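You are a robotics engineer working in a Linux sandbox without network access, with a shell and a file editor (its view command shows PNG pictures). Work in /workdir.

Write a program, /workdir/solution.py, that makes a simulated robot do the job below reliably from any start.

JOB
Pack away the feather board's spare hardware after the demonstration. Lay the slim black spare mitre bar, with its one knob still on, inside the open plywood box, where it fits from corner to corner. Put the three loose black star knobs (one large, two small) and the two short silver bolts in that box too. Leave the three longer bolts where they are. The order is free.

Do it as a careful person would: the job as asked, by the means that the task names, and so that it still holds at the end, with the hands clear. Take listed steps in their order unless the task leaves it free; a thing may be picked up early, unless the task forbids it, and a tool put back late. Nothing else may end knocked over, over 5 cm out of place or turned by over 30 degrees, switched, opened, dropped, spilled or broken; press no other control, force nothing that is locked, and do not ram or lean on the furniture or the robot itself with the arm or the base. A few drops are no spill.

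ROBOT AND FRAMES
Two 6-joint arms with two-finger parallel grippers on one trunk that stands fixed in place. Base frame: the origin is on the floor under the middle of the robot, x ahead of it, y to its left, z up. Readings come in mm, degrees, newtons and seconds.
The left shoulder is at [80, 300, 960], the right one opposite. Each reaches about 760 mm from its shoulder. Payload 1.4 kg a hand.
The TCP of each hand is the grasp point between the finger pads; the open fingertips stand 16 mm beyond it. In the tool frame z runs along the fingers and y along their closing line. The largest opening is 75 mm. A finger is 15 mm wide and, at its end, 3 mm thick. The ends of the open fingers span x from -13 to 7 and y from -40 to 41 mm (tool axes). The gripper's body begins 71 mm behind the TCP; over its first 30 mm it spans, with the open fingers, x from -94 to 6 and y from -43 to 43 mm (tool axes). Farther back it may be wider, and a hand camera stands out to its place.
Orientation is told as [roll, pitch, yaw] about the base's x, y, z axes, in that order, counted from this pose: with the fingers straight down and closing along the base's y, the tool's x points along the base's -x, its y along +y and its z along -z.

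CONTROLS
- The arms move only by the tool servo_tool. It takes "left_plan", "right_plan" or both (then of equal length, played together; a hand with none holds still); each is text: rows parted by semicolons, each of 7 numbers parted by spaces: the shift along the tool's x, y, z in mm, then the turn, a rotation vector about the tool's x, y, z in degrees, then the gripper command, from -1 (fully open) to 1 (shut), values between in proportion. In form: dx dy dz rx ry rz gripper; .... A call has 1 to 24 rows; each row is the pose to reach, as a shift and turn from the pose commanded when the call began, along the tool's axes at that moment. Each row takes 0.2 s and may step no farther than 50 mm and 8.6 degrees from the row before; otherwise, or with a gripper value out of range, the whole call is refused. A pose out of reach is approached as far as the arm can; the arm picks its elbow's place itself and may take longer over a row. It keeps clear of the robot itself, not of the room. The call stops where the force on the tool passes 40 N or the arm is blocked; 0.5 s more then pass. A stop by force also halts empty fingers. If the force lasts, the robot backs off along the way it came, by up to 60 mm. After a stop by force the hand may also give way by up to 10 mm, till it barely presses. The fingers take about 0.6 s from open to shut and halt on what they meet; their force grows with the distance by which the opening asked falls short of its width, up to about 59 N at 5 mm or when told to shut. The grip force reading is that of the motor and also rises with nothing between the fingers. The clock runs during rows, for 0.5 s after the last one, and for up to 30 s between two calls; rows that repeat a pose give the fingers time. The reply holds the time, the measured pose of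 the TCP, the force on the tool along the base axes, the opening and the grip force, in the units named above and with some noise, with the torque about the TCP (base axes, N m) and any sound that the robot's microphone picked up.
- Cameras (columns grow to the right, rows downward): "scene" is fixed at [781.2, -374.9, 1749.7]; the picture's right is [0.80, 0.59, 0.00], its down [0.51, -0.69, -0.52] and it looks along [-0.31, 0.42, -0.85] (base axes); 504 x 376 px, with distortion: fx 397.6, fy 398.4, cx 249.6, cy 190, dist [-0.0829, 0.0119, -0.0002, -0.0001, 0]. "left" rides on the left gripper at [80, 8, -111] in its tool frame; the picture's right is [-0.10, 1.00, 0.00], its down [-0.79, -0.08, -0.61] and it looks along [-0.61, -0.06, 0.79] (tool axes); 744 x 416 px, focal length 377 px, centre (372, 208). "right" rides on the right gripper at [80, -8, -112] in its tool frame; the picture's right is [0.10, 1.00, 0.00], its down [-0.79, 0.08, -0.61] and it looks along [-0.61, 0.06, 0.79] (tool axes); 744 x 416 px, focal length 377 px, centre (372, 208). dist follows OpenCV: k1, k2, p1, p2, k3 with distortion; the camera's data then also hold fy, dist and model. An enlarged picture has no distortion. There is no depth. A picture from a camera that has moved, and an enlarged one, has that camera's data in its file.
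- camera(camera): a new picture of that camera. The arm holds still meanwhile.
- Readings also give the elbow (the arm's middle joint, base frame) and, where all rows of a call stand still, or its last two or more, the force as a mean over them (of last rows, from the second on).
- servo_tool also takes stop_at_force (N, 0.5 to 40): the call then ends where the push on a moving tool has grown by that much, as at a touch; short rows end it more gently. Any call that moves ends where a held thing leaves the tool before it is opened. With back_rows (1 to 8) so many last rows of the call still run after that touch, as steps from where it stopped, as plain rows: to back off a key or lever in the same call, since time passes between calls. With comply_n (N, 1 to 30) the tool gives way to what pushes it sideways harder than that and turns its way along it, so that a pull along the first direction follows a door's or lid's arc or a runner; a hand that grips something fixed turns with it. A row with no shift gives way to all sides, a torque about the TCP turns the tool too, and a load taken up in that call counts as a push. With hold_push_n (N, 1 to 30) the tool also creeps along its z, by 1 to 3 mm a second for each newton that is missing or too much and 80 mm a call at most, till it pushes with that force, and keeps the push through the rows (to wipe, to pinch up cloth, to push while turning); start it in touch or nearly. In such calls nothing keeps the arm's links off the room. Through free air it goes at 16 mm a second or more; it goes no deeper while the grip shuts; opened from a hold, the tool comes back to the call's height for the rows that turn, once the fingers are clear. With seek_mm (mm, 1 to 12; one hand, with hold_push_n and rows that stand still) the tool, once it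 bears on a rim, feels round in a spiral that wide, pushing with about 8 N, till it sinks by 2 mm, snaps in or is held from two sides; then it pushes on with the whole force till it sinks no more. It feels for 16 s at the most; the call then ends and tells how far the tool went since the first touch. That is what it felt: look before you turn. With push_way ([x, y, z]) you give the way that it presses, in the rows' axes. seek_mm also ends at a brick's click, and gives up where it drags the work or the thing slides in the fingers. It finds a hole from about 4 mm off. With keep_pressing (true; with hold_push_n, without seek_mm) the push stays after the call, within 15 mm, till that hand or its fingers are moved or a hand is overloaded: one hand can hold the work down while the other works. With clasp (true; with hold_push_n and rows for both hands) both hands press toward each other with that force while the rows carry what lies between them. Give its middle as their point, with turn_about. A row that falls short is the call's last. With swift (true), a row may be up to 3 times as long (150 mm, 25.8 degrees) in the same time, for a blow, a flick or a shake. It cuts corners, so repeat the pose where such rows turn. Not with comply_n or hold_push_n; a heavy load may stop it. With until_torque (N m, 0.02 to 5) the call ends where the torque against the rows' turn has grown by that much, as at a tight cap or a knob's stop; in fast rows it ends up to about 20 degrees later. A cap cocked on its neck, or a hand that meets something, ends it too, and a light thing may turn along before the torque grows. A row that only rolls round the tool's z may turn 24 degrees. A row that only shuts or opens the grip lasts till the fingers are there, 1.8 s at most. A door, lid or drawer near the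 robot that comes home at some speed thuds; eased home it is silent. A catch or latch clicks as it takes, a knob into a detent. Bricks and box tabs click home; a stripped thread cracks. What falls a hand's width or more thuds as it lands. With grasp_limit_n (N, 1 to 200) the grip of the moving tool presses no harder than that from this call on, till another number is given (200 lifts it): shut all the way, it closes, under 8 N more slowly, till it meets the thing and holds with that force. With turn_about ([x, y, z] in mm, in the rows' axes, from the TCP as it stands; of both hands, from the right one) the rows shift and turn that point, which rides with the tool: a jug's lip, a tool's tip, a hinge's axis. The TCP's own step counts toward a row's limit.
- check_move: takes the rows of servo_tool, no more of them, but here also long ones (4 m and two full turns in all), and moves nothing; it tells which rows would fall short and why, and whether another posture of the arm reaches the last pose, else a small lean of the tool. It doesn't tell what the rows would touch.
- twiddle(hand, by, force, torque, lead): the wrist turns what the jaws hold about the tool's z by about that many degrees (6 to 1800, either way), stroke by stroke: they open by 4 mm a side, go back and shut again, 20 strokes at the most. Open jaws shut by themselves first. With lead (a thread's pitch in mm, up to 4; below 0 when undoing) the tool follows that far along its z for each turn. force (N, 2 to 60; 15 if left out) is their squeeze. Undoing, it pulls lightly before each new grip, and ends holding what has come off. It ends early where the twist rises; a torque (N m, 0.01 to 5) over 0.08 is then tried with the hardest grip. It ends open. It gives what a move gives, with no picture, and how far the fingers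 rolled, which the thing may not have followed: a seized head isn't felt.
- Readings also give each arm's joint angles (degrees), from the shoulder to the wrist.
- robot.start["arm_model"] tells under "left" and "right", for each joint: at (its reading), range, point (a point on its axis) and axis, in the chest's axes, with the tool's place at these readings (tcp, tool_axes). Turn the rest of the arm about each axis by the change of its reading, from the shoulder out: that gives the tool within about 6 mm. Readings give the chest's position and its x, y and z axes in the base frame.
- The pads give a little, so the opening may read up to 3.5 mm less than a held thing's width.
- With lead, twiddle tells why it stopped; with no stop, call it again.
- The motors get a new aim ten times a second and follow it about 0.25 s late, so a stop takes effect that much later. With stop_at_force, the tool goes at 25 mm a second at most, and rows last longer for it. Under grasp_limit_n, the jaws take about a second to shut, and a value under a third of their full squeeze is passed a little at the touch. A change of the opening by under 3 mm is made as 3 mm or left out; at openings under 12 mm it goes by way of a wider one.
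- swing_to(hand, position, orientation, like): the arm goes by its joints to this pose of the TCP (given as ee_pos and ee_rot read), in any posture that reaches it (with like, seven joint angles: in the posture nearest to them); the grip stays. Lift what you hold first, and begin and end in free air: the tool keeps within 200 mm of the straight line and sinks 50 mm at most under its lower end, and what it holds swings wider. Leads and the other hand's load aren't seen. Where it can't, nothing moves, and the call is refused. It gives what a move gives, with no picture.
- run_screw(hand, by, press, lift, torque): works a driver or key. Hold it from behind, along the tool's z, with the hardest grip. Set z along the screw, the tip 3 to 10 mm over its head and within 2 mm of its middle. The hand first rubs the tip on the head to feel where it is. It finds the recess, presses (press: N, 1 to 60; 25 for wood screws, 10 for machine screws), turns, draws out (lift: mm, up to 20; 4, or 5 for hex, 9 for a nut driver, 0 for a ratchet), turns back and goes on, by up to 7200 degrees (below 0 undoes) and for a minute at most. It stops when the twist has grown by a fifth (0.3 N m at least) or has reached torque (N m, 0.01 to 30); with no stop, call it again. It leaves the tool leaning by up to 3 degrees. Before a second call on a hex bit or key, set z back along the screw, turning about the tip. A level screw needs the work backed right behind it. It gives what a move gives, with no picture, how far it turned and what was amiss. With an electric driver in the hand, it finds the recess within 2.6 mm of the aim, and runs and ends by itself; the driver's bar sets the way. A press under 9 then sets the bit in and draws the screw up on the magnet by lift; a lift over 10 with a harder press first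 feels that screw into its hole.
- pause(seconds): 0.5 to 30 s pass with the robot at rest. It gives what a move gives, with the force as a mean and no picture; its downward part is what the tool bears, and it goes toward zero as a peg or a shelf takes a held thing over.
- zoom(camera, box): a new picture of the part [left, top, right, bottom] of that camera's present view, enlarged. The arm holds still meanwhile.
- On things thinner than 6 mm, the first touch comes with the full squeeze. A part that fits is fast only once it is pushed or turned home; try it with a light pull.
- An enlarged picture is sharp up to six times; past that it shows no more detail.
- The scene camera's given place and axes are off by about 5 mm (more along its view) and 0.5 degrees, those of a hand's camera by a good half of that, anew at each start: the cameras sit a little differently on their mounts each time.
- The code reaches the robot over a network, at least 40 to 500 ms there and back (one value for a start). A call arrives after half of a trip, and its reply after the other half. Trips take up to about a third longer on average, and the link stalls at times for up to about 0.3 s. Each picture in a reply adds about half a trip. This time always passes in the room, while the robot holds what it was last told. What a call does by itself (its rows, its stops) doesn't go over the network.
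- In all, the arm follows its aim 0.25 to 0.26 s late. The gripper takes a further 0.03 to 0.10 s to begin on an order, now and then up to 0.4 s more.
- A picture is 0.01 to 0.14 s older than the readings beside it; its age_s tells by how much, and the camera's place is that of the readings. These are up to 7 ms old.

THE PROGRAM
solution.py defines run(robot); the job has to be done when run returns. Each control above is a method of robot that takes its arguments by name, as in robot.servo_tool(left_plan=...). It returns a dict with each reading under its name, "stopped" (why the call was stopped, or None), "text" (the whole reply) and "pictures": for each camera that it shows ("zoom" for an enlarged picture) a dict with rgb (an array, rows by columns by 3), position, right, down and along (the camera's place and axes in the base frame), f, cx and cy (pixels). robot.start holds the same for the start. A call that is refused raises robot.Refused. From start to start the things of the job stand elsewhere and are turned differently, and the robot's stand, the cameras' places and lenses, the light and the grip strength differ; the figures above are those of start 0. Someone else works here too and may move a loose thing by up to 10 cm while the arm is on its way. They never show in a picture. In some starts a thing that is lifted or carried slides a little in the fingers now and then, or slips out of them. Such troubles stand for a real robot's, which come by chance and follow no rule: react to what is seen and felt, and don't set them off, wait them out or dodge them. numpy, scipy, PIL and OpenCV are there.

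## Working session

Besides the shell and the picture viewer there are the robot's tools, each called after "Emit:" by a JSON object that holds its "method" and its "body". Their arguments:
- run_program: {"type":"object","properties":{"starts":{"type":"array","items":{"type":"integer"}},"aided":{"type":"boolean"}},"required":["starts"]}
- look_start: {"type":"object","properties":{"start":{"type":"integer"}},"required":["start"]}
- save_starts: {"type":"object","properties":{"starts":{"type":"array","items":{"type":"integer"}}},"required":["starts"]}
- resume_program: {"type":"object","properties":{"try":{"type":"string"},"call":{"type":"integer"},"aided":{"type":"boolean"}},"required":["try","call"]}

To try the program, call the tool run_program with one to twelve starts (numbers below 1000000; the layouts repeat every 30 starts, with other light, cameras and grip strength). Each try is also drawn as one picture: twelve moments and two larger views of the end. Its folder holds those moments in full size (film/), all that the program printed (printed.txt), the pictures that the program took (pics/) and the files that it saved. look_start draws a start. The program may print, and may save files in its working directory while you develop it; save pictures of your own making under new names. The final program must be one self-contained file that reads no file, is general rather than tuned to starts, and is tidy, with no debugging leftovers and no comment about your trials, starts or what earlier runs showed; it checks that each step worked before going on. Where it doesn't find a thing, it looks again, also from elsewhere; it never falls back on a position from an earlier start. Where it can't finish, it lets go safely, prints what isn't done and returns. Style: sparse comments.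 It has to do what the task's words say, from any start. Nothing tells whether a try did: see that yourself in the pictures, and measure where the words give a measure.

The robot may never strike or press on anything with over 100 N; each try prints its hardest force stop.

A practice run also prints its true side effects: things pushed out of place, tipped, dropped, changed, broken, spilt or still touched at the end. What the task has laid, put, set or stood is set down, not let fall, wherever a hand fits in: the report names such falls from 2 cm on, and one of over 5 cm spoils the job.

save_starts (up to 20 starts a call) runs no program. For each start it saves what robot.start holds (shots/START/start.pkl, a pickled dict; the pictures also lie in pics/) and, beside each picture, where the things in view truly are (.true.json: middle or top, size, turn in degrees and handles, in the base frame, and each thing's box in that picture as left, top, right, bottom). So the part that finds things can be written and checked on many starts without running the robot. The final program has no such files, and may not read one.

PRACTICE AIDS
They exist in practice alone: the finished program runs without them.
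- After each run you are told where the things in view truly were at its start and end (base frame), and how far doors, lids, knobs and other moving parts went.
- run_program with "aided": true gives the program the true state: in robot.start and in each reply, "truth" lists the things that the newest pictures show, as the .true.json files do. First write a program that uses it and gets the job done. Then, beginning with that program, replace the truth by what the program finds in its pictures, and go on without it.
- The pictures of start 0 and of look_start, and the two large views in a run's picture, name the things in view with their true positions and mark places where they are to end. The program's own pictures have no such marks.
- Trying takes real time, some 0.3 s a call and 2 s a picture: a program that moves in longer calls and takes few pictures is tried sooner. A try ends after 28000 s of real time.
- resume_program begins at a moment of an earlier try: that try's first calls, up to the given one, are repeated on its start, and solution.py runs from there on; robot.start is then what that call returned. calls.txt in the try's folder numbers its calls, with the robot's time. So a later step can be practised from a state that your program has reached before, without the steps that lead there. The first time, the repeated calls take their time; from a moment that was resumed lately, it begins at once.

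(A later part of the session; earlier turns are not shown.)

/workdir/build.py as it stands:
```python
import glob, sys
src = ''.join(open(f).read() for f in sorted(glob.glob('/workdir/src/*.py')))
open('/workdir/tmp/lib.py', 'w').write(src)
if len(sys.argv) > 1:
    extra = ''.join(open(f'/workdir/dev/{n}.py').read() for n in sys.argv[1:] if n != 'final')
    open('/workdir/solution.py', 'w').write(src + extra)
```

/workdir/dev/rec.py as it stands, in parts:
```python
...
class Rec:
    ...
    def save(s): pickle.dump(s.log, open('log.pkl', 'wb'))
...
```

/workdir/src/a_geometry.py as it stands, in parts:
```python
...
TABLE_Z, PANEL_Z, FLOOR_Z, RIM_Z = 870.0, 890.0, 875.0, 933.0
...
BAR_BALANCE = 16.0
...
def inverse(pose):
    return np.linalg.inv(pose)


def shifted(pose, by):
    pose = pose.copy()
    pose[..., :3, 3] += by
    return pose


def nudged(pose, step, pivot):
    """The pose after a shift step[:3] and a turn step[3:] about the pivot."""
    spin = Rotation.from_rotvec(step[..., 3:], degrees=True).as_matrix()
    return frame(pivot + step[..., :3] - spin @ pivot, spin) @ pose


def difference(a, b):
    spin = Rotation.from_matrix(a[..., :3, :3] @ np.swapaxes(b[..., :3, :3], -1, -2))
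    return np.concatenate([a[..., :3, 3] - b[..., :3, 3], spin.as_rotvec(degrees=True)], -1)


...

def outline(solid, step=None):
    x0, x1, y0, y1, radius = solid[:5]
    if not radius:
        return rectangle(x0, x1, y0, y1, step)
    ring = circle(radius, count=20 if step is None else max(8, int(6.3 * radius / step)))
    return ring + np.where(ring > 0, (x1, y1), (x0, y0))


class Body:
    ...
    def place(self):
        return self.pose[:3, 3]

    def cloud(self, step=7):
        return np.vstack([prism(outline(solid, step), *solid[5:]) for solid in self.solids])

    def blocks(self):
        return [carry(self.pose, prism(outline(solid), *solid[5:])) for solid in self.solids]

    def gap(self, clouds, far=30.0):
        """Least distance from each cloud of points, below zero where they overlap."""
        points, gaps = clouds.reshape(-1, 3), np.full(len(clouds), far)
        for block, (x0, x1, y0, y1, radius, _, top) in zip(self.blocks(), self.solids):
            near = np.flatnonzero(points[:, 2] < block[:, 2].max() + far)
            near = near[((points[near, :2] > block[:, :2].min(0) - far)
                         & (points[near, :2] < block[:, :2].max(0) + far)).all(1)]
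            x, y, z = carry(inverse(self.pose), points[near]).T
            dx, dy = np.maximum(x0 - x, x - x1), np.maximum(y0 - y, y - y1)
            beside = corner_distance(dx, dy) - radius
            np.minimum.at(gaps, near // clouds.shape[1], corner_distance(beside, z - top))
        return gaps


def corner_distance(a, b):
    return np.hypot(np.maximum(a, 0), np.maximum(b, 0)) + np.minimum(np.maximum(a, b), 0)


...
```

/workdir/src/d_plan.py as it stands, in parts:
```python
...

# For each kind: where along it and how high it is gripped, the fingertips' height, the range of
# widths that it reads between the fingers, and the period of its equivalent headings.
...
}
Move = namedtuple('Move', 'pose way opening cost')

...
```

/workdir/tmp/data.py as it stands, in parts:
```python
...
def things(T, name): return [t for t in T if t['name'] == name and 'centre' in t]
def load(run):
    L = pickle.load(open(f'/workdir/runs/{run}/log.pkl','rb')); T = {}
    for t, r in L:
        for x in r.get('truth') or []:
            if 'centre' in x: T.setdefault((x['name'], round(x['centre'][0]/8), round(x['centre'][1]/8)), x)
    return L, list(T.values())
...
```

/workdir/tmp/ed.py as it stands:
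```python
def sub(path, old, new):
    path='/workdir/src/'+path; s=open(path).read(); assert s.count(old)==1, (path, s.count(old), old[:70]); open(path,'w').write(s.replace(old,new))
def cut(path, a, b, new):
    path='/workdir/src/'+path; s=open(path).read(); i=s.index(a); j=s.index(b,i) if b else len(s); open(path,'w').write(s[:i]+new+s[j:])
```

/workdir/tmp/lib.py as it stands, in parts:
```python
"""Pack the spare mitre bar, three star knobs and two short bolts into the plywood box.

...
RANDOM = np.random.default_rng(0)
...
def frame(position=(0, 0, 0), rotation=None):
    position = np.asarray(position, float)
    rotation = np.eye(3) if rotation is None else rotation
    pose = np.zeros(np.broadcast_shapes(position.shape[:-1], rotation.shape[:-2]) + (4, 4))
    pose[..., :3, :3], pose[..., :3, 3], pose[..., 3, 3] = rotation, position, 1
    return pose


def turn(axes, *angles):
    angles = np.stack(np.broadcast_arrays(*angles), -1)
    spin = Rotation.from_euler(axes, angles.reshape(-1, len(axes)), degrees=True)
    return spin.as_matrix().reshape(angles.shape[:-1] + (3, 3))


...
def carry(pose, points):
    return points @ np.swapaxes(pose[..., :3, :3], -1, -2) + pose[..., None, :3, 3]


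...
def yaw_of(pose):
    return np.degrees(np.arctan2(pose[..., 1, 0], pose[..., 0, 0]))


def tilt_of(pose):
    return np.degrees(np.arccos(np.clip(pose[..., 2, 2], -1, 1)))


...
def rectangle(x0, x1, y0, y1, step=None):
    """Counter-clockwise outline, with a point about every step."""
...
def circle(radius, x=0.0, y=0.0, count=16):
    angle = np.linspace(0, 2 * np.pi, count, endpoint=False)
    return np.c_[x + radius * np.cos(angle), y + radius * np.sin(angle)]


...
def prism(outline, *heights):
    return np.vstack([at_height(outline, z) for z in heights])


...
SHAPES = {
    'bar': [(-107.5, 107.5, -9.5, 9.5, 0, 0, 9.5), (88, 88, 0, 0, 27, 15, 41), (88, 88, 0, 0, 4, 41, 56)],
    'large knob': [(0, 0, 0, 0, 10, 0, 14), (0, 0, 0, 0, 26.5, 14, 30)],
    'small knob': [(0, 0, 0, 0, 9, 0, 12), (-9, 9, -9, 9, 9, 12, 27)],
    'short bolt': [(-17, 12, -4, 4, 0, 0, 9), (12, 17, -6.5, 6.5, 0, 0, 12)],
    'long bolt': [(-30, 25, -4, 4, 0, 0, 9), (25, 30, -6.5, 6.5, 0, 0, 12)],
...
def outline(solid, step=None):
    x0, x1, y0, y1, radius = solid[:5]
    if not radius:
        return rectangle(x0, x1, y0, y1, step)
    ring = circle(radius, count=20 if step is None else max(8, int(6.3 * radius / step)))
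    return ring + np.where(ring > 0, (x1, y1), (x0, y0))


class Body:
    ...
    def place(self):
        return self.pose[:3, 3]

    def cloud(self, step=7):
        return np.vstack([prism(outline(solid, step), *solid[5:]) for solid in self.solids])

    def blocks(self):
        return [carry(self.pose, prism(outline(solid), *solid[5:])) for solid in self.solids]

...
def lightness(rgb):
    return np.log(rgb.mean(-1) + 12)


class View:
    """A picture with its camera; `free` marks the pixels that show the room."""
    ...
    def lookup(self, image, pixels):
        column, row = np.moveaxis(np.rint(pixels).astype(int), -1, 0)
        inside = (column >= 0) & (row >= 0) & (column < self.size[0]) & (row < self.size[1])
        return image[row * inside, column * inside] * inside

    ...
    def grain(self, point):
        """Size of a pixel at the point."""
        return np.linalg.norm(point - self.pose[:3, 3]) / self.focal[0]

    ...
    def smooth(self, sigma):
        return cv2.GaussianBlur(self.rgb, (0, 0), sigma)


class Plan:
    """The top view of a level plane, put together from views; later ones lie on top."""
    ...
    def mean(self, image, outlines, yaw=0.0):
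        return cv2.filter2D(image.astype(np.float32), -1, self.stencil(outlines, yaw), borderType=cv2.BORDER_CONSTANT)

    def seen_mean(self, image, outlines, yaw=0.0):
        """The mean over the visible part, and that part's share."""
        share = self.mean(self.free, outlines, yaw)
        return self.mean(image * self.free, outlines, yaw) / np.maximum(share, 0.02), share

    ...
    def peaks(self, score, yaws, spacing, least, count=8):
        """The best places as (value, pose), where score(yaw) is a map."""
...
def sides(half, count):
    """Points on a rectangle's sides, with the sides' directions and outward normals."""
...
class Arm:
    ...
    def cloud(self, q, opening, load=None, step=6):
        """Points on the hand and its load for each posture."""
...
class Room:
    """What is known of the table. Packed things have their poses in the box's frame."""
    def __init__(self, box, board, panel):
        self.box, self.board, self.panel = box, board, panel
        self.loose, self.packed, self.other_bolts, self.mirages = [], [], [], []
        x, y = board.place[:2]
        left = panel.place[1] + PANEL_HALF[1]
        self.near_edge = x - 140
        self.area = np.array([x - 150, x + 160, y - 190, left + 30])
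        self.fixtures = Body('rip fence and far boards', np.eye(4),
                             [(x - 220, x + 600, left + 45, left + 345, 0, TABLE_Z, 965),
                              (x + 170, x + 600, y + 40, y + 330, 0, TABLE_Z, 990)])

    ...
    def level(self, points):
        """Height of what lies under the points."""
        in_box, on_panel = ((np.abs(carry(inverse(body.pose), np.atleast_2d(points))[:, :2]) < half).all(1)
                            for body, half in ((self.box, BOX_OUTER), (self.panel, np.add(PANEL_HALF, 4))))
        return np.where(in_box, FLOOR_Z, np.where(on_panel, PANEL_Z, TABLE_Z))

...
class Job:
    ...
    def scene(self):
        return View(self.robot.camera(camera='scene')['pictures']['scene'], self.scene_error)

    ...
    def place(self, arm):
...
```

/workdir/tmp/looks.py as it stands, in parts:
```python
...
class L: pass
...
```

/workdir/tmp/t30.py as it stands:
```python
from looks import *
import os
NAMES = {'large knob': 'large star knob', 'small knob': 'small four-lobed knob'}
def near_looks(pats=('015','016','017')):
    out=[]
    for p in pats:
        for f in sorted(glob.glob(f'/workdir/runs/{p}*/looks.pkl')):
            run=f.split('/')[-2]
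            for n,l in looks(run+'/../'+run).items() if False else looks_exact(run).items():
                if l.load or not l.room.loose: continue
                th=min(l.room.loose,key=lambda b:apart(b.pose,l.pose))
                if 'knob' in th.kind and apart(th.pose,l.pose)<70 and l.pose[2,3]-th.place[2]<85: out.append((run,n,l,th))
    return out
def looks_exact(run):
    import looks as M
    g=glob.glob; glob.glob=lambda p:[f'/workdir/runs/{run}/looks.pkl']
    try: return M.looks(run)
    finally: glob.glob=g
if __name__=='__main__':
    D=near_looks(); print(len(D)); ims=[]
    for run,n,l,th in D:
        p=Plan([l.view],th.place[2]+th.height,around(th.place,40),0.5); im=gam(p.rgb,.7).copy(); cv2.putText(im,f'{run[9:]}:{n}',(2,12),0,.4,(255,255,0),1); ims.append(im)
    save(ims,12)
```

```bash
cd /workdir
cat > src/bc_fallen.py <<'EOF'
# ---------------------------------------------------------------- things that have fallen

def convex_parts(kind):
    """Corners of a dark thing's parts, each with the directions in which it shows an outline."""
    compass, flanks = np.arange(0, 360, 22.5), np.array([90, 270])
    parts = [(prism(circle(18.5 if kind == 'small knob' and top > 20 else 24.5, x0, count=14), top - 14, top), compass)
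             for x0, _, _, _, _, _, top in SHAPES[kind][1:2]]
    if kind == 'bar':
        parts += [(prism(rectangle(x, x, -9.5, 9.5)[1:3], 0, 9.5), flanks) for x in np.arange(-102, 60, 13.5)]
        parts.append((prism(rectangle(-107.5, -107, -9.5, 9.5), 0, 9.5), np.array([140, 180, 220])))
        parts.append((prism(rectangle(107, 107.5, -9.5, 9.5), 0, 9.5), np.array([-90, -45, 0, 45, 90])))
    else:
        parts.append((prism(circle(9.5, count=8), 0, 3), compass[::2]))
    return parts


def outline_contrast(view, light, parts, poses, reach):
    """For each pose, how well a dark outline shows there; reach is the distance sampled to both sides."""
    def project(points):
        return view.project(carry(poses, points)) @ np.array([1, 1j])

    along = np.angle(project(np.array([[-50.0, 0, 0], [50, 0, 0]])) @ [-1, 1])
    values = []
    for corners, directions in parts:
        normals, pixels = np.exp(1j * (along[:, None] + np.radians(directions))), project(corners)
        rim = np.take_along_axis(pixels, (pixels[:, :, None] * normals[:, None].conj()).real.argmax(1), 1)
        within, without = (view.lookup(light, np.stack([p.real, p.imag], -1)) for p in (rim - reach * normals, rim + reach * normals))
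        step = np.where(within * without > 0, np.clip((without - within) / 0.3, -1, 1), 0.15)
        values.append(0.5 * (step + np.minimum(step, np.roll(step, len(directions) // 2, 1))))
    return np.concatenate(values, 1).mean(1)


def fit_fallen(views, kind, build, spread, count=12000):
    """Search for the pose of a dark thing, lying any way; build makes poses and their cost of six numbers."""
    parts, samples = convex_parts(kind), RANDOM.uniform(-1, 1, (count, 6))
    for reach, scatter in zip((7, 6, 5, 4, 4, 3, 2.5, 2, 2), 0.75 ** np.arange(9)):
        poses, costs = build(*(samples * spread).T)
        for view in views:
            pixels = reach / view.grain(poses[0, :3, 3])
            light = lightness(view.smooth(max(0.4 * pixels, 0.7))) * view.free
            costs = costs - outline_contrast(view, light, parts, poses, pixels) / len(views)
        order = np.argsort(costs)
        best = samples[order[:int(200 * scatter)]]
        samples = best[np.arange(2000) % len(best)] + scatter * RANDOM.normal(size=(2000, 6)) * np.array([8, 8, 6, 15, 15, 15]) / spread * RANDOM.uniform(size=(2000, 6))
        samples = np.vstack([best, samples])
    return -costs[order[0]], poses[order[0]]
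EOF
python3 build.py; cd tmp; cat > falls.py <<'EOF'
from t30 import *
import time
def unview(d):
    v=View.__new__(View); v.__dict__.update(d); v.rgb=v.rgb.astype(np.float32); return v
def cases():
    for f in sorted(glob.glob('/workdir/runs/02[3-4]*/falls.pkl')):
        for c in pickle.load(open(f,'rb')):
            if len(c['hand'])<3 or np.hypot(*(c['at'][:2,3]-c['mine']['centre'][:2]))>300: continue
            l=L(); l.__dict__.update(c); l.name=f.split('/')[-2][9:]+c['kind'][0]
            l.scene=[unview(v) for v in c['scene']]; l.hand=[unview(v) for v in c['hand']]
            r=l.room=Room(*[Body(*c[k]) for k in('box','board','panel')]); r.loose=[Body(*b) for b in c['loose']]; r.other_bolts=[Body(*b) for b in c['other_bolts']]
            t=things(c['truth'],'plywood box')[0]; l.off=np.r_[r.box.place[:2]-t['centre'][:2],0]
            l.place=np.array(c['mine']['centre'])+l.off; l.knob=c['knob']+l.off
            yield l
def crop(view,point,size,bodies=(),px=200,text=''):
    im=gam(view.rgb,.7).copy(); c=view.project(point); r=size/view.grain(point); k=px/2/r
    M=np.array([[k,0,px/2-c[0]*k],[0,k,px/2-c[1]*k]]); im=cv2.warpAffine(im,M,(px,px))
    for b in bodies:
        for blk in b.blocks(): cv2.polylines(im,[cv2.convexHull(np.int32(view.project(blk)@M[:,:2].T+M[:,2]))],True,(0,255,0),1)
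    cv2.putText(im,text,(2,12),0,.45,(255,255,0),1); return im
def best_tile(l,p): return min(l.scene[1:],key=lambda v:np.abs(v.project(p)/v.size-.5).max())
EOF
cat > t43.py <<'EOF'
from falls import *
ims=[]
for l in cases():
    if (l.kind=='bar')!=(sys.argv[1]=='bar'): continue
    r=l.room; seed=l.knob+RANDOM.normal(size=3)*[6,6,0]
    hide=[b for body in [r.board]+[x for x in r.loose if 'bolt' not in x.kind] for b in body.blocks()]
    views=[v.without(hide) for v in [best_tile(l,l.place)]+l.hand[:2]]
    centre=np.array([88,0,30.]) if l.kind=='bar' else np.array([0,0,17.]); cloud=Body(l.kind,np.eye(4)).cloud(25)
    def build(x,y,z,yaw,pitch,roll):
        R=turn('ZYX',yaw,pitch,roll); poses=frame(np.c_[seed[0]+x,seed[1]+y,(920 if l.kind=='bar' else 903)+z]-R@centre,R)
        pts=carry(poses,cloud); gap=(pts[...,2]-r.level(pts.reshape(-1,3)).reshape(len(pts),-1)).min(1)
        return poses,0.01*(-gap-5).clip(0)+0.003*(gap-4).clip(0)
    t=time.time(); v,pose=fit_fallen(views,l.kind,build,np.array([22,22,35 if l.kind=='bar' else 20,180,30 if l.kind=='bar' else 0.1,180]),40000 if l.kind=='bar' else 10000)
    mid=carry(pose,np.array([[0,0,28. if l.kind=='bar' else 14.5]]))[0]
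    print(l.name,f'{v:.2f}',(mid-l.place).round(),f'tilt {tilt_of(pose):.0f}/{l.mine["tilt"]} yaw {yaw_of(pose):.0f}/{l.mine["yaw"]:.0f} {time.time()-t:.0f}s')
    ims+=[crop(v,l.place,130 if l.kind=='bar' else 55,[Body(l.kind,pose)],200 if l.kind=='bar' else 130,l.name) for v in views]
save(ims,6 if sys.argv[1]=='bar' else 9)
EOF
python3 t43.py bar
```

```text
31b 0.57 [-7. -4. -0.] tilt 94/108 yaw -160/-160 4s
35b 0.55 [-2.  2. -4.] tilt 66/58 yaw 141/141 4s
38b 0.55 [ 1.  0. -2.] tilt 4/0 yaw 141/142 4s
41b 0.37 [ 1. -7.  3.] tilt 14/0 yaw 175/175 4s
44b 0.49 [-7. -0.  2.] tilt 6/0 yaw 178/179 4s
47b 0.61 [-1. -2. -0.] tilt 147/146 yaw 133/133 4s
52b 0.70 [-3. -2. -2.] tilt 159/160 yaw 73/72 3s
56b 0.50 [ 0. -5.  3.] tilt 59/58 yaw 146/147 3s
```

View /workdir/tmp/a.png

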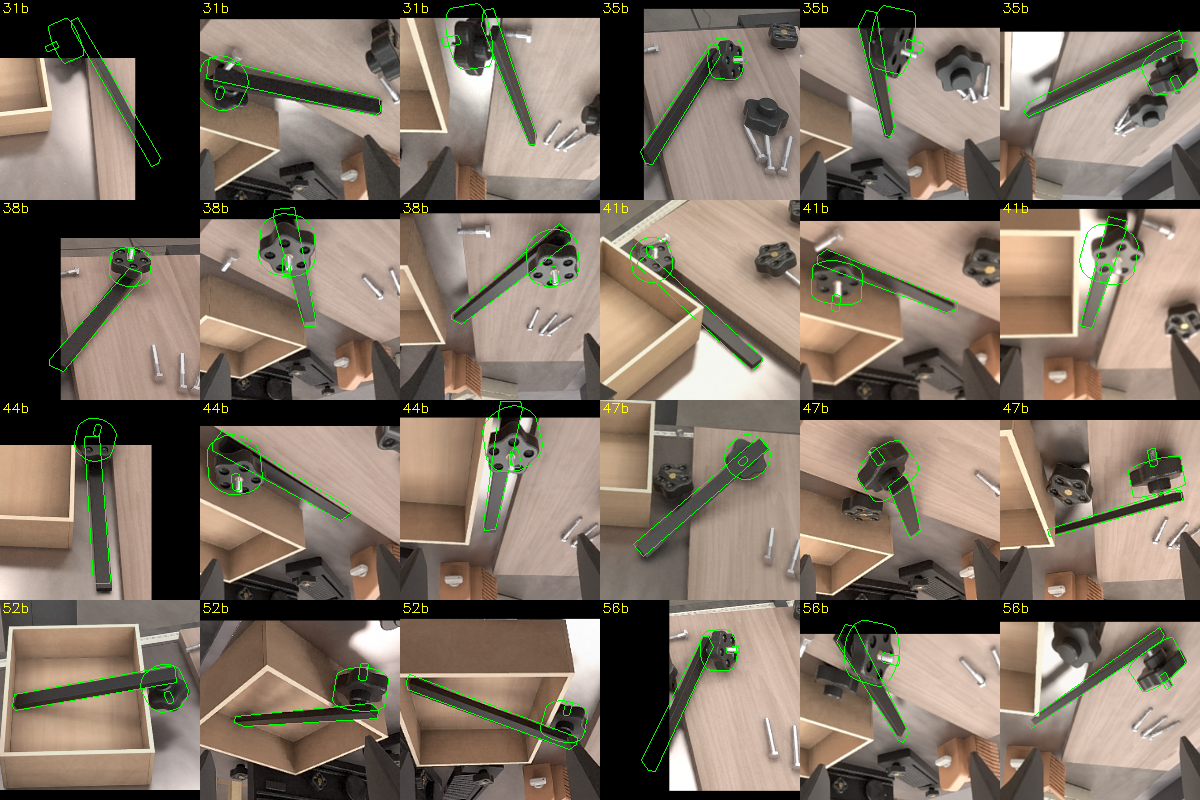

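```bash
cd /workdir/tmp; python3 t43.py knob
```

```text
30l 0.50 [ -5.  -4. -10.] tilt 23/90 yaw 57/171 1s
30s 0.51 [ 6. 13. -5.] tilt 172/51 yaw 89/116 1s
31l 0.70 [-1. -1. -2.] tilt 68/90 yaw -9/173 1s
35l 0.60 [-4.  1. -9.] tilt 172/172 yaw 173/-142 1s
35s 0.75 [ 6.  5. -3.] tilt 15/0 yaw 44/74 1s
41l 0.71 [-7. -1.  8.] tilt 135/18 yaw 168/-49 1s
41s 0.76 [ -4. -11.  -3.] tilt 13/51 yaw -94/58 1s
44l 0.64 [10. -1.  6.] tilt 91/0 yaw 140/115 1s
44s 0.60 [-4. -9. -2.] tilt 173/180 yaw -165/-107 1s
47l 0.57 [-0. -7.  9.] tilt 135/17 yaw -172/138 1s
52l 0.47 [-7.  2. -7.] tilt 176/180 yaw 13/-150 1s
52s 0.75 [-15.  -4.  -4.] tilt 18/51 yaw -162/57 1s
56l 0.61 [-5.  3.  2.] tilt 55/154 yaw 78/-133 1s
56s 0.79 [-9. -5.  4.] tilt 122/0 yaw -169/-66 1s
```

View /workdir/tmp/a.png

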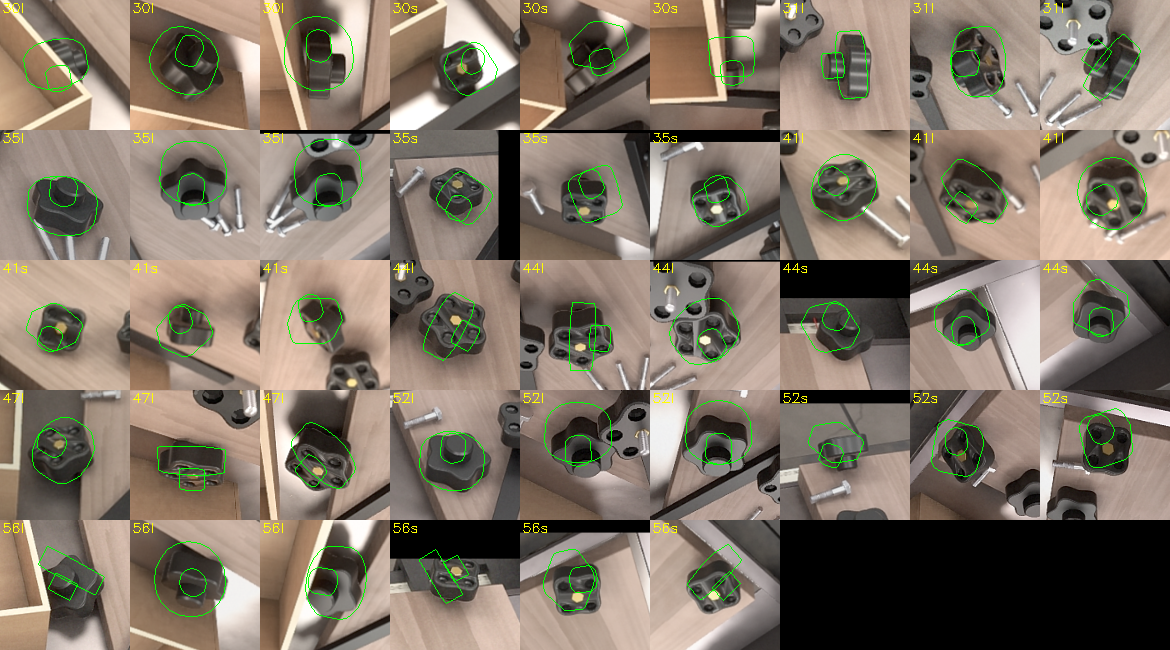

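```bash
cd /workdir/tmp; cat > t44.py <<'EOF'
from falls import *
import lib
def contrast(view, light, parts, poses, reach, CL):
    def project(points): return view.project(carry(poses, points)) @ np.array([1, 1j])
    along = np.angle(project(np.array([[-50.0, 0, 0], [50, 0, 0]])) @ [-1, 1]); values = []
    for corners, directions in parts:
        normals, pixels = np.exp(1j * (along[:, None] + np.radians(directions))), project(corners)
        rim = np.take_along_axis(pixels, (pixels[:, :, None] * normals[:, None].conj()).real.argmax(1), 1)
        within, without = (view.lookup(light, np.stack([p.real, p.imag], -1)) for p in (rim - reach * normals, rim + reach * normals))
        step = np.where(within * without > 0, np.tanh((without - within) / CL), 0.15)
        values.append(0.5 * (step + np.minimum(step, np.roll(step, len(directions) // 2, 1))))
    return np.concatenate(values, 1).mean(1)
def lobed(kind):
    ring,lobe,n,top=(17.4,9.3,5,30) if kind=='large knob' else (13,8.6,4,27)
    head=np.vstack([circle(lobe,x,y,6)@np.eye(2) for x,y in circle(ring,count=n)]); head=np.vstack([(circle(lobe,count=10)[[-2,-1,0,1,2]]+[ring,0])@turn('z',a)[:2,:2].T for a in np.arange(n)*360/n])
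    return [(prism(head,top-14.5,top-1),np.arange(0,360,15.)),(prism(circle(9.5,count=8),0,3),np.arange(0,360,45.))]
def fit(views, kind, build, spread, count, CL, reaches, parts):
    samples = RANDOM.uniform(-1, 1, (count, 6))*spread
    for reach, scatter in zip(reaches, 0.78 ** np.arange(len(reaches))):
        poses, costs = build(*samples.T)
        for view in views:
            pixels = reach / view.grain(poses[0, :3, 3])
            costs = costs - contrast(view, lightness(view.smooth(max(0.4 * pixels, 0.7))) * view.free, parts, poses, pixels, CL) / len(views)
        order = np.argsort(costs); best = samples[order[:int(300 * scatter)]]
        samples = np.vstack([best,best[np.arange(2500) % len(best)] + scatter * RANDOM.normal(size=(2500, 6)) * np.array([8, 8, 6, 25, 25, 25]) * RANDOM.uniform(size=(2500, 6))])
    return -costs[order[0]], poses[order[0]]
C=[l for l in cases() if l.kind!='bar']
for name,CL,reaches,sc in (('hand .5',.5,(5,4,3,3,2.5,2,2,1.5,1.5,1.5),0),('hand 1',1,(5,4,3,3,2.5,2,2,1.5,1.5,1.5),0),('all .7',.7,(5,4,3,3,3,2.5,2.5,2.5,2.5,2.5),1)):
  ims=[]; s=''
  for l in C:
    r=l.room; seed=l.knob+RANDOM.normal(size=3)*[6,6,0]
    hide=[b for body in [r.board]+[x for x in r.loose if 'bolt' not in x.kind] for b in body.blocks()]
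    views=[v.without(hide) for v in l.hand+[best_tile(l,l.place)]*sc]
    centre=np.array([0,0,17.]); cloud=Body(l.kind,np.eye(4)).cloud(25)
    def build(x,y,z,yaw,tilt,spin):
        R=turn('ZYZ',yaw,tilt,spin-yaw); poses=frame(np.c_[seed[0]+x,seed[1]+y,903+z]-R@centre,R)
        pts=carry(poses,cloud); gap=(pts[...,2]-r.level(pts.reshape(-1,3)).reshape(len(pts),-1)).min(1)
        return poses,0.01*(-gap-5).clip(0)+0.003*(gap-4).clip(0)
    v,pose=fit(views,l.kind,build,np.array([20,20,20,180,180,180]),15000,CL,reaches,lobed(l.kind))
    mid=carry(pose,np.array([[0,0,14.5]]))[0]
    s+=f' {l.name} {v:.2f} {(mid-l.place).round().astype(int)} {tilt_of(pose):.0f}/{l.mine["tilt"]};'
    ims+=[crop(v,l.place,55,[Body(l.kind,pose)],130,l.name) for v in views[:3]]
  print(name,s); save(ims,9,name.replace(' ','').replace('.',''))
EOF
python3 t44.py | tr -s ' '
```

```text
hand .5 30l 0.46 [-2 1 2] 101/90; 30s 0.39 [-1 18 7] 80/51; 31l 0.61 [-3 -1 3] 86/90; 35l 0.39 [ -3 -3 -11] 25/172; 35s 0.53 [ 1 0 -1] 12/0; 41l 0.56 [-8 3 11] 158/18; 41s 0.49 [ 0 1 -2] 55/51; 44l 0.51 [ 4 -7 0] 47/0; 44s 0.67 [ 1 -6 0] 172/180; 47l 0.51 [-1 -5 15] 171/17; 52l 0.28 [ -5 4 -11] 9/180; 52s 0.68 [-5 -4 4] 129/51; 56l 0.39 [-14 1 1] 50/154; 56s 0.56 [-2 -3 2] 16/0;
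hand 1 30l 0.27 [-2 0 2] 107/90; 30s 0.26 [-5 11 9] 98/51; 31l 0.44 [-3 -1 4] 88/90; 35l 0.24 [ -1 0 -13] 4/172; 35s 0.33 [ 1 -1 -1] 11/0; 41l 0.34 [-4 7 -2] 20/18; 41s 0.31 [ 0 1 -2] 55/51; 44l 0.35 [ 3 -7 1] 45/0; 44s 0.45 [ 1 -6 -1] 172/180; 47l 0.33 [ 0 -2 0] 10/17; 52l 0.20 [-11 14 -4] 10/180; 52s 0.47 [-5 -4 4] 127/51; 56l 0.27 [-9 10 12] 130/154; 56s 0.36 [-2 -3 1] 15/0;
all .7 30l 0.35 [ 5 1 -5] 67/90; 30s 0.36 [6 4 1] 67/51; 31l 0.53 [ 1 -1 -1] 95/90; 35l 0.42 [-2 1 -5] 173/172; 35s 0.58 [ 0 -1 1] 7/0; 41l 0.54 [-7 3 10] 157/18; 41s 0.47 [ 0 1 -3] 52/51; 44l 0.43 [ 5 -5 -2] 5/0; 44s 0.48 [ 2 -6 -3] 170/180; 47l 0.48 [ 1 -7 12] 160/17; 52l 0.37 [-1 0 0] 169/180; 52s 0.57 [-4 -3 1] 83/51; 56l 0.38 [-6 2 2] 49/154; 56s 0.53 [-2 -4 3] 7/0;
```

View /workdir/tmp/all7.png

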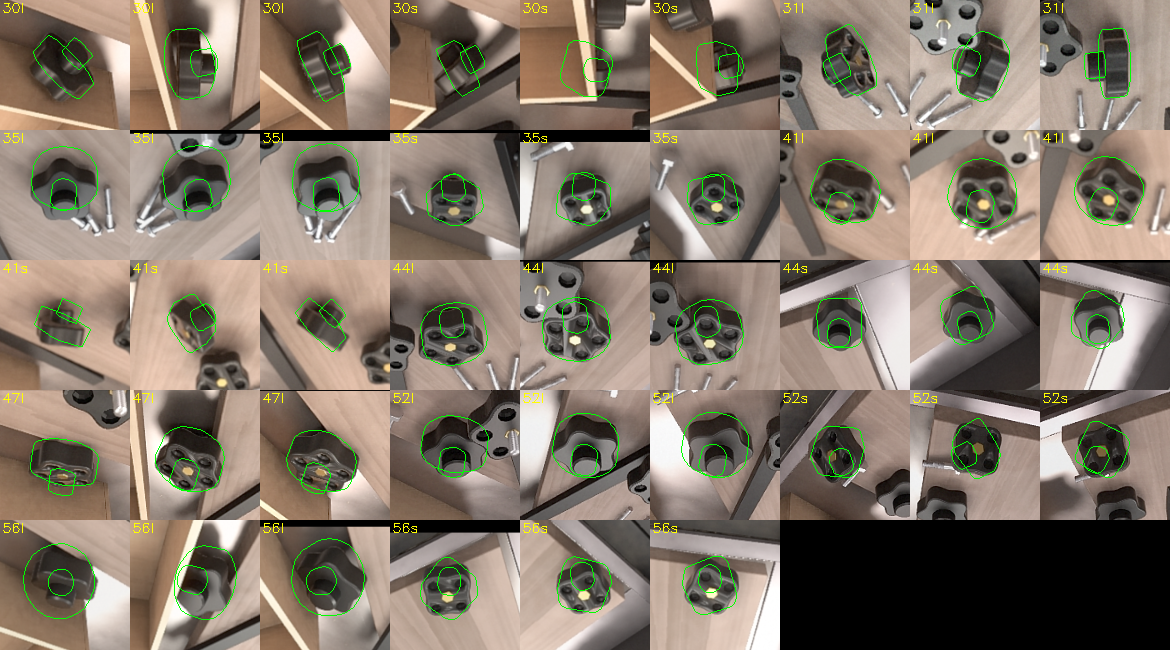

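```bash
cd /workdir && grep -n -m3 -B3 TROUBLE runs/020_start63/notes.txt | cut -c1-200 | head -8; sed -n 40,48p runs/020_start63/calls.txt; printf 'def run(robot):\n    robot.pause(seconds=2)\n' > solution.py
```

```text
48-left_opening: 0.0
49-left_grasp_force: 43.2
50-left_joint angl
51:[43] TROUBLE stopped in row 12 (left hand): the held thing left the tool; the commanded pose is now the measured one
52-[54] cal right [ 346.2 -125.6 1096.9] 0.89 255 [-3.1  0.7 -2.3 -1.7 -2.4  1.7]
53-[57] cal right [ 414.  -150.4 1028.1] 0.88 246 [-0.8  0.3  0.3  0.1 -0.4  0.1]
54-[60] cal right [ 351.3  -62.1 1061.3] 0.9 256 [ 2.6 -0.1 -1.5 -0.4  0.1  0. ]
55:[93] TROUBLE no bar is to be seen
40 78.1 s servo_tool
41 80.5 s servo_tool
42 80.9 s camera
43 93.7 s servo_tool
44 95.3 s servo_tool
45 95.9 s camera
46 103.3 s servo_tool
47 104.5 s servo_tool
48 105.0 s camera
```

Emit:
{"method": "resume_program", "body": {"try": "020_start63", "call": 48, "aided": true}}

```text
start 63: the program ran to its end; ended at 109 s after 1 calls; force stops 0; side effects: none; picture: runs/025_start63/film.png
truly, at the start (base frame, mm): spare mitre bar middle [589.0, 177.0, 918.0], turned 144.0 degrees; plywood box top [510.0, -20.0, 875.0], turned 90.0 degrees; large star knob middle [577.0, 260.0, 905.0], turned 110.0 degrees; plywood box middle [510.0, -20.0, 901.0], turned 90.0 degrees; small four-lobed knob middle [480.0, -346.0, 883.0], turned -64.0 degrees; small four-lobed knob middle [557.0, 359.0, 903.0], turned 119.0 degrees; short hex bolt middle [462.0, 153.0, 894.0], turned 179.0 degrees; short hex bolt middle [452.0, -168.0, 874.0], turned -180.0 degrees; threaded star knob middle [518.0, 228.0, 918.0], turned 144.0 degrees; walnut panel middle [627.0, 258.0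, 880.0], turned 88.0 degrees; tall board far knob middle [570.0, -177.0, 1013.0], turned to 0.0 degrees (shut 0.0, open 270.0); hex bolt middle [635.0, 233.0, 894.0], turned -94.0 degrees; hex bolt middle [652.0, 260.0, 894.0], turned -102.0 degrees; hex bolt middle [658.0, 280.0, 894.0], turned -116.0 degrees; tall board comb middle [696.0, -212.0, 939.0], slid to 0.0 (shut 0.0, open 9.0); tall board side knob middle [675.0, -154.0, 930.0], turned to 0.0 degrees (shut 0.0, open 270.0)
truly, at the end (base frame, mm): spare mitre bar middle [574.0, 67.0, 915.0], turned 121.0 degrees; plywood box top [510.0, -20.0, 875.0], turned 90.0 degrees; large star knob middle [577.0, 260.0, 905.0], turned 110.0 degrees; plywood box middle [510.0, -20.0, 901.0], turned 90.0 degrees; small four-lobed knob middle [480.0, -346.0, 883.0], turned -64.0 degrees; small four-lobed knob middle [557.0, 359.0, 903.0], turned 119.0 degrees; short hex bolt middle [462.0, 153.0, 894.0], turned 179.0 degrees; short hex bolt middle [452.0, -168.0, 874.0], turned -180.0 degrees; plywood board middle [594.0, 603.0, 879.0], turned 90.0 degrees; tall board far knob middle [570.0, -177.0, 1013.0], turned to 0.0 degrees (shut 0.0, open 270.0); threaded star knob middle [528.0, 142.0, 918.0], turned 121.0 degrees; walnut panel middle [627.0, 258.0, 880.0], turned 88.0 degrees
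truly, parts that move: tall board far knob turns from 0 (shut) to 270 (open) degrees: 0 at the start, 0 to 0 on the way, 0 at the end; tall board comb slides from 0 (shut) to 9 (open) mm: 0 at the start, 0 to 0 on the way, 0 at the end; tall board side knob turns from 0 (shut) to 270 (open) degrees: 0 at the start, 0 to 0 on the way, 0 at the end; hold-down arm turns from 0 (shut) to 60 (open) degrees: -0 at the start, -0 to -0 on the way, -0 at the end; tall board near knob turns from 0 (shut) to 270 (open) degrees: 0 at the start, 0 to 0 on the way, 0 at the end; small board magnet knob turns from 0 (shut) to 180 (open) degrees: -0 at the start, -0 to -0 on the way, -0 at the end; rip fence slides from -90 (shut) to 360 (open) mm: 0 at the start, 0 to 0 on the way, 0 at the end; flat board far knob turns from 0 (shut) to 270 (open) degrees: 0 at the start, 0 to 0 on the way, 0 at the end
```

```bash
cd /workdir
cp -r src tmp/src_ctx5; cat > src/bc_fallen.py <<'EOF'
# ---------------------------------------------------------------- things that have fallen

def find_lumps(views, area):
    """Rated places of dark things about as large as a knob."""
    plan = Plan(views, PANEL_Z + 15, area, 2.0)
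    light = lightness(plan.rgb)
    centre, share = plan.seen_mean(light, [circle(14)])
    sectors = [plan.seen_mean(light, [circle(9, x, y)]) for x, y in circle(38, count=8)]
    steps = [np.where(seen > 0.3, np.tanh((mean - centre) / 0.5), 0.1) for mean, seen in sectors]
    score = np.sort(steps, 0)[1:6].mean(0) * np.minimum(share / 0.5, 1)
    return [(value, pose[:3, 3]) for value, pose in plan.peaks(lambda _: score, [0], 45, 0.15, 5)]


def convex_parts(kind):
    """Corners of a dark thing's parts, each with the directions in which it shows an outline."""
    compass = np.arange(0, 360, 15)
    ring, lobe, count, first = (13, 8.6, 4, 45) if kind == 'small knob' else (17.4, 9.3, 5, 0)
    tip = circle(lobe, ring, count=10)[[-2, -1, 0, 1, 2]]
    head = np.vstack([tip @ spin[:2, :2].T for spin in turn('z', first + np.arange(count) * 360 / count)])
    x, top = SHAPES[kind][1][0], SHAPES[kind][1][6]
    parts = [(prism(head + [x, 0], top - 14.5, top - 1), compass)]
    if kind != 'bar':
        return parts + [(prism(circle(9.5, count=8), 0, 3), compass[::3])]
    cuts = [(x, (90, 270)) for x in np.arange(-102, 108, 12)] + [(-107.5, (140, 180, 220)), (107.5, (-40, 0, 40))]
    return parts + [(prism(np.array([[x, -9.5], [x, 9.5]]), 0, 9.5), np.array(directions)) for x, directions in cuts]


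def outline_contrast(view, parts, poses, reach):
    """For each pose, how much darker the view is at this distance within the outline than without."""
    def project(points):
        return view.project(carry(poses, points)) @ np.array([1, 1j])

    reach /= view.grain(poses[0, :3, 3])
    light = lightness(view.smooth(max(0.4 * reach, 0.7))) * view.free
    along, values = np.angle(project(np.array([[-50.0, 0, 0], [50, 0, 0]])) @ [-1, 1]), []
    for corners, directions in parts:
        normals, pixels = np.exp(1j * (along[:, None] + np.radians(directions))), project(corners)
        rim = np.take_along_axis(pixels, (pixels[:, :, None] * normals[:, None].conj()).real.argmax(1), 1)
        within, without = (view.lookup(light, np.stack([at.real, at.imag], -1))
                           for at in (rim - reach * normals, rim + reach * normals))
        step = np.where(within * without > 0, np.tanh((without - within) / 0.6), 0.1)
        values.append(0.5 * (step + np.minimum(step, np.roll(step, len(directions) // 2, 1))))
    return np.concatenate(values, 1).mean(1)


def fit_outline(views, kind, poses, steps, cost):
    """The best match and its pose, bred from the poses by steps along and about the thing's own axes."""
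    parts = convex_parts(kind)
    for reach, scatter in zip((6, 5, 4, 3, 3, 2.5, 2.5, 2.5, 2.5), 0.78 ** np.arange(9)):
        values = np.mean([outline_contrast(view, parts, poses, reach) for view in views], 0) - cost(poses)
        best = poses[np.argsort(-values)[:int(300 * scatter)]]
        jumps = scatter * np.array(steps) * RANDOM.normal(size=(2500, 6)) * RANDOM.uniform(size=(2500, 6))
        poses = np.concatenate([best, best[np.arange(2500) % len(best)] @ nudged(np.eye(4), jumps, grip_point(kind))])
    return values.max(), best[0]


def fit_fallen(views, kind, lump, level):
    """Fit a thing that lies any way with its knob at the lump; level tells the height of the ground."""
    cloud = Body(kind, np.eye(4)).cloud(25)
    if kind == 'bar':
        spins = turn('ZYX', *RANDOM.uniform(-1, 1, (3, 50000)) * [[180], [35], [180]])
        head, highest, steps = (88, 0, 30), 975, (8, 6, 6, 25, 6, 6)
    else:
        spins = Rotation.from_quat(RANDOM.normal(size=(15000, 4))).as_matrix()
        head, highest, steps = (0, 0, 18), 930, (8, 8, 8, 25, 25, 25)
    ray = lump - views[0].pose[:3, 3]
    heights = RANDOM.uniform(TABLE_Z + 8, highest, (len(spins), 1))
    places = lump + ray * (heights - lump[2]) / ray[2] + RANDOM.normal(size=(len(spins), 3)) * [10, 10, 0]

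    def cost(poses):
        points = carry(poses, cloud)
        gap = (points[..., 2] - level(points.reshape(-1, 3)).reshape(len(poses), -1)).min(1)
        return 0.01 * (-gap - 6).clip(0) + 0.002 * (gap - 4).clip(0, 25)

    value, pose = fit_outline(views, kind, frame(places - spins @ head, spins), steps, cost)
    return value, Body(kind, pose)


def refit(view, kind, pose, spread):
    """Fit a thing near its expected pose; the spread is given along and about its own axes."""
    point = grip_point(kind)

    def cost(poses):
        change = difference(shifted(inverse(pose) @ poses @ frame(point), -point), np.eye(4))
        return 0.01 * ((change / spread) ** 2).sum(1)

    return fit_outline([view], kind, pose @ nudged(np.eye(4), RANDOM.normal(size=(4000, 6)) * spread, point), spread, cost)


EOF
cd tmp && cat > e2.py <<'EOF'
from ed import *
# shapes
sub('a_geometry.py','''def outline(solid, step=None):''','''# How each kind is gripped: the place along it and the height, the range of widths that it reads
# between the fingers, and the period of its equivalent headings.
Hold = namedtuple('Hold', 'along height widths period')
HOLDS = {
    'bar': Hold(BAR_BALANCE, 5, (14, 23), 180),
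    'large knob': Hold(0, 22, (38, 57), 36),
    'small knob': Hold(0, 20.5, (28, 47), 90),
    'short bolt': Hold(-4, 4, (3, 14.5), 180),
}


def grip_point(kind):
    return np.array([HOLDS[kind].along, 0, HOLDS[kind].height], float)


def outline(solid, step=None):''')
sub('a_geometry.py','''        return self.pose[:3, 3]

    def cloud(self, step=7):''','''        return self.pose[:3, 3]

    @property
    def askew(self):
        return self.pose[2, 2] < 0.99999

    def cloud(self, step=7):''')
sub('a_geometry.py','''        for block, (x0, x1, y0, y1, radius, _, top) in zip(self.blocks(), self.solids):''','''        for block, (x0, x1, y0, y1, radius, foot, top) in zip(self.blocks(), self.solids):''')
sub('a_geometry.py','''            np.minimum.at(gaps, near // clouds.shape[1], corner_distance(beside, z - top))''','''            over = np.maximum(z - top, foot - z) if self.askew else z - top
            np.minimum.at(gaps, near // clouds.shape[1], corner_distance(beside, over))''')
cut('d_plan.py','# For each kind: where along it','Move = namedtuple','')
EOF
python3 e2.py && cd .. && python3 build.py && cd tmp && cat > t45.py <<'EOF'
from falls import *
for l in cases():
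    r=l.room; hide=[b for body in [r.board,r.fixtures]+[x for x in r.loose if 'bolt' not in x.kind]+[x for x in r.other_bolts if x.kind=='fallen'] for b in body.blocks()]
    views=[v.without(hide) for v in l.scene]
    L_=find_lumps(views,r.area); d=[np.linalg.norm(l.scene[0].project(p)-l.scene[0].project(l.knob))*l.scene[0].grain(p) for v,p in L_]
    s=l.name+' '+' '.join(f"{'*' if e<25 else ''}{v:.2f}" for (v,p),e in zip(L_,d))
    good=[p for (v,p),e in zip(L_,d) if e<25]
    V=[v.without(hide) for v in [best_tile(l,l.place)]+l.hand]
    if good:
        t=time.time(); v,b=fit_fallen(V,l.kind,good[0],r.level); mid=carry(b.pose,np.array([[0,0,28. if l.kind=='bar' else 14.5]]))[0]
        s+=f' | {v:.2f} {(mid-l.place).round().astype(int)} {tilt_of(b.pose):.0f}/{l.mine["tilt"]} {time.time()-t:.0f}s'
        s+=f' false {fit_fallen(V,l.kind,good[0]+[-20,-75,0],r.level)[0]:.2f}'
    print(s)
EOF
python3 t45.py | tr -s ' '
```

```text
30l 0.98 *0.88 0.85 0.84 0.83 | 0.38 [-2 1 2] 107/90 2s false 0.19
30s 0.98 *0.90 0.84 0.83 0.75 | 0.37 [-3 3 1] 93/51 2s false 0.16
31l *0.92 0.88 0.87 0.79 0.78 | 0.56 [ 1 -1 -1] 94/90 2s false 0.12
31b *0.94 0.87 0.86 0.79 0.78 | 0.43 [-5 0 -1] 110/108 7s false 0.12
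35l *0.98 0.82 0.78 0.74 0.63 | 0.45 [-2 2 -6] 175/172 3s false 0.11
35b *0.94 0.84 0.82 0.81 0.80 | 0.48 [-1 0 -2] 58/58 9s false 0.22
35s *0.94 0.77 0.74 0.64 0.61 | 0.58 [ 4 -7 -1] 12/0 3s false 0.25
38b 0.94 0.84 0.83 *0.78 0.74 | 0.29 [-26 15 -1] 15/0 9s false 0.14
41l 0.95 *0.92 0.85 0.78 0.77 | 0.61 [-7 2 11] 157/18 2s false 0.13
41b 0.96 0.95 0.84 0.82 *0.79 | 0.28 [-3 -1 -2] 4/0 8s false 0.17
41s *0.97 0.95 0.84 0.69 0.63 | 0.45 [-7 -1 5] 124/51 2s false 0.14
44l 0.90 0.78 *0.77 0.74 0.73 | 0.48 [10 1 4] 91/0 2s false 0.15
44b *0.99 0.90 0.78 0.72 *0.72 | 0.29 [51 -4 -2] 2/0 8s false 0.14
44s 0.90 0.78 0.77 *0.74 0.65 | 0.54 [ 3 -10 1] 149/180 2s false 0.21
47l *0.94 0.85 0.74 0.71 0.70 | 0.48 [-1 -5 13] 162/17 2s false 0.15
47b 0.85 *0.83 0.76 *0.74 0.71 | 0.55 [-1 -1 -1] 146/146 8s false 0.17
52l *0.90 0.81 0.77 0.76 0.76 | 0.41 [-1 0 0] 169/180 3s false 0.17
52b 0.98 *0.96 0.81 0.81 0.77 | 0.55 [-3 -2 -2] 159/160 9s false 0.37
52s 0.81 0.74 0.64 0.60 0.59
56l *0.98 0.96 0.90 0.81 0.80 | 0.41 [-5 2 2] 50/154 2s false 0.18
56b 0.96 0.96 *0.95 0.90 0.79 | 0.44 [ 0 -3 0] 62/58 9s false 0.16
56s 0.96 0.90 0.80 0.76 0.76
```

```bash
cd /workdir/tmp && cat > t46.py <<'EOF'
from falls import *
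ims=[]
for l in cases():
    if l.name not in('30l','38b','41b','44b','52s','56s'): continue
    r=l.room; hide=[b for body in [r.board,r.fixtures]+[x for x in r.loose if 'bolt' not in x.kind]+[x for x in r.other_bolts if x.kind=='fallen'] for b in body.blocks()]
    views=[v.without(hide) for v in l.scene]
    p=Plan(views,905,r.area,2.0); im=gam(p.rgb,.7).copy(); im[~p.free]=im[~p.free]//2+np.array([0,0,90],np.uint8)
    for v,q in find_lumps(views,r.area):
        c=tuple(int(x) for x in (q[:2]-p.points[0,0,:2])/2); cv2.circle(im,c,7,(255,255,0),1); cv2.putText(im,f'{v:.2f}',(c[0]-15,c[1]-9),0,.35,(0,255,0),1)
    ims.append(im)
save(ims,6)
EOF
python3 t46.py
```

```text
(no output)
```

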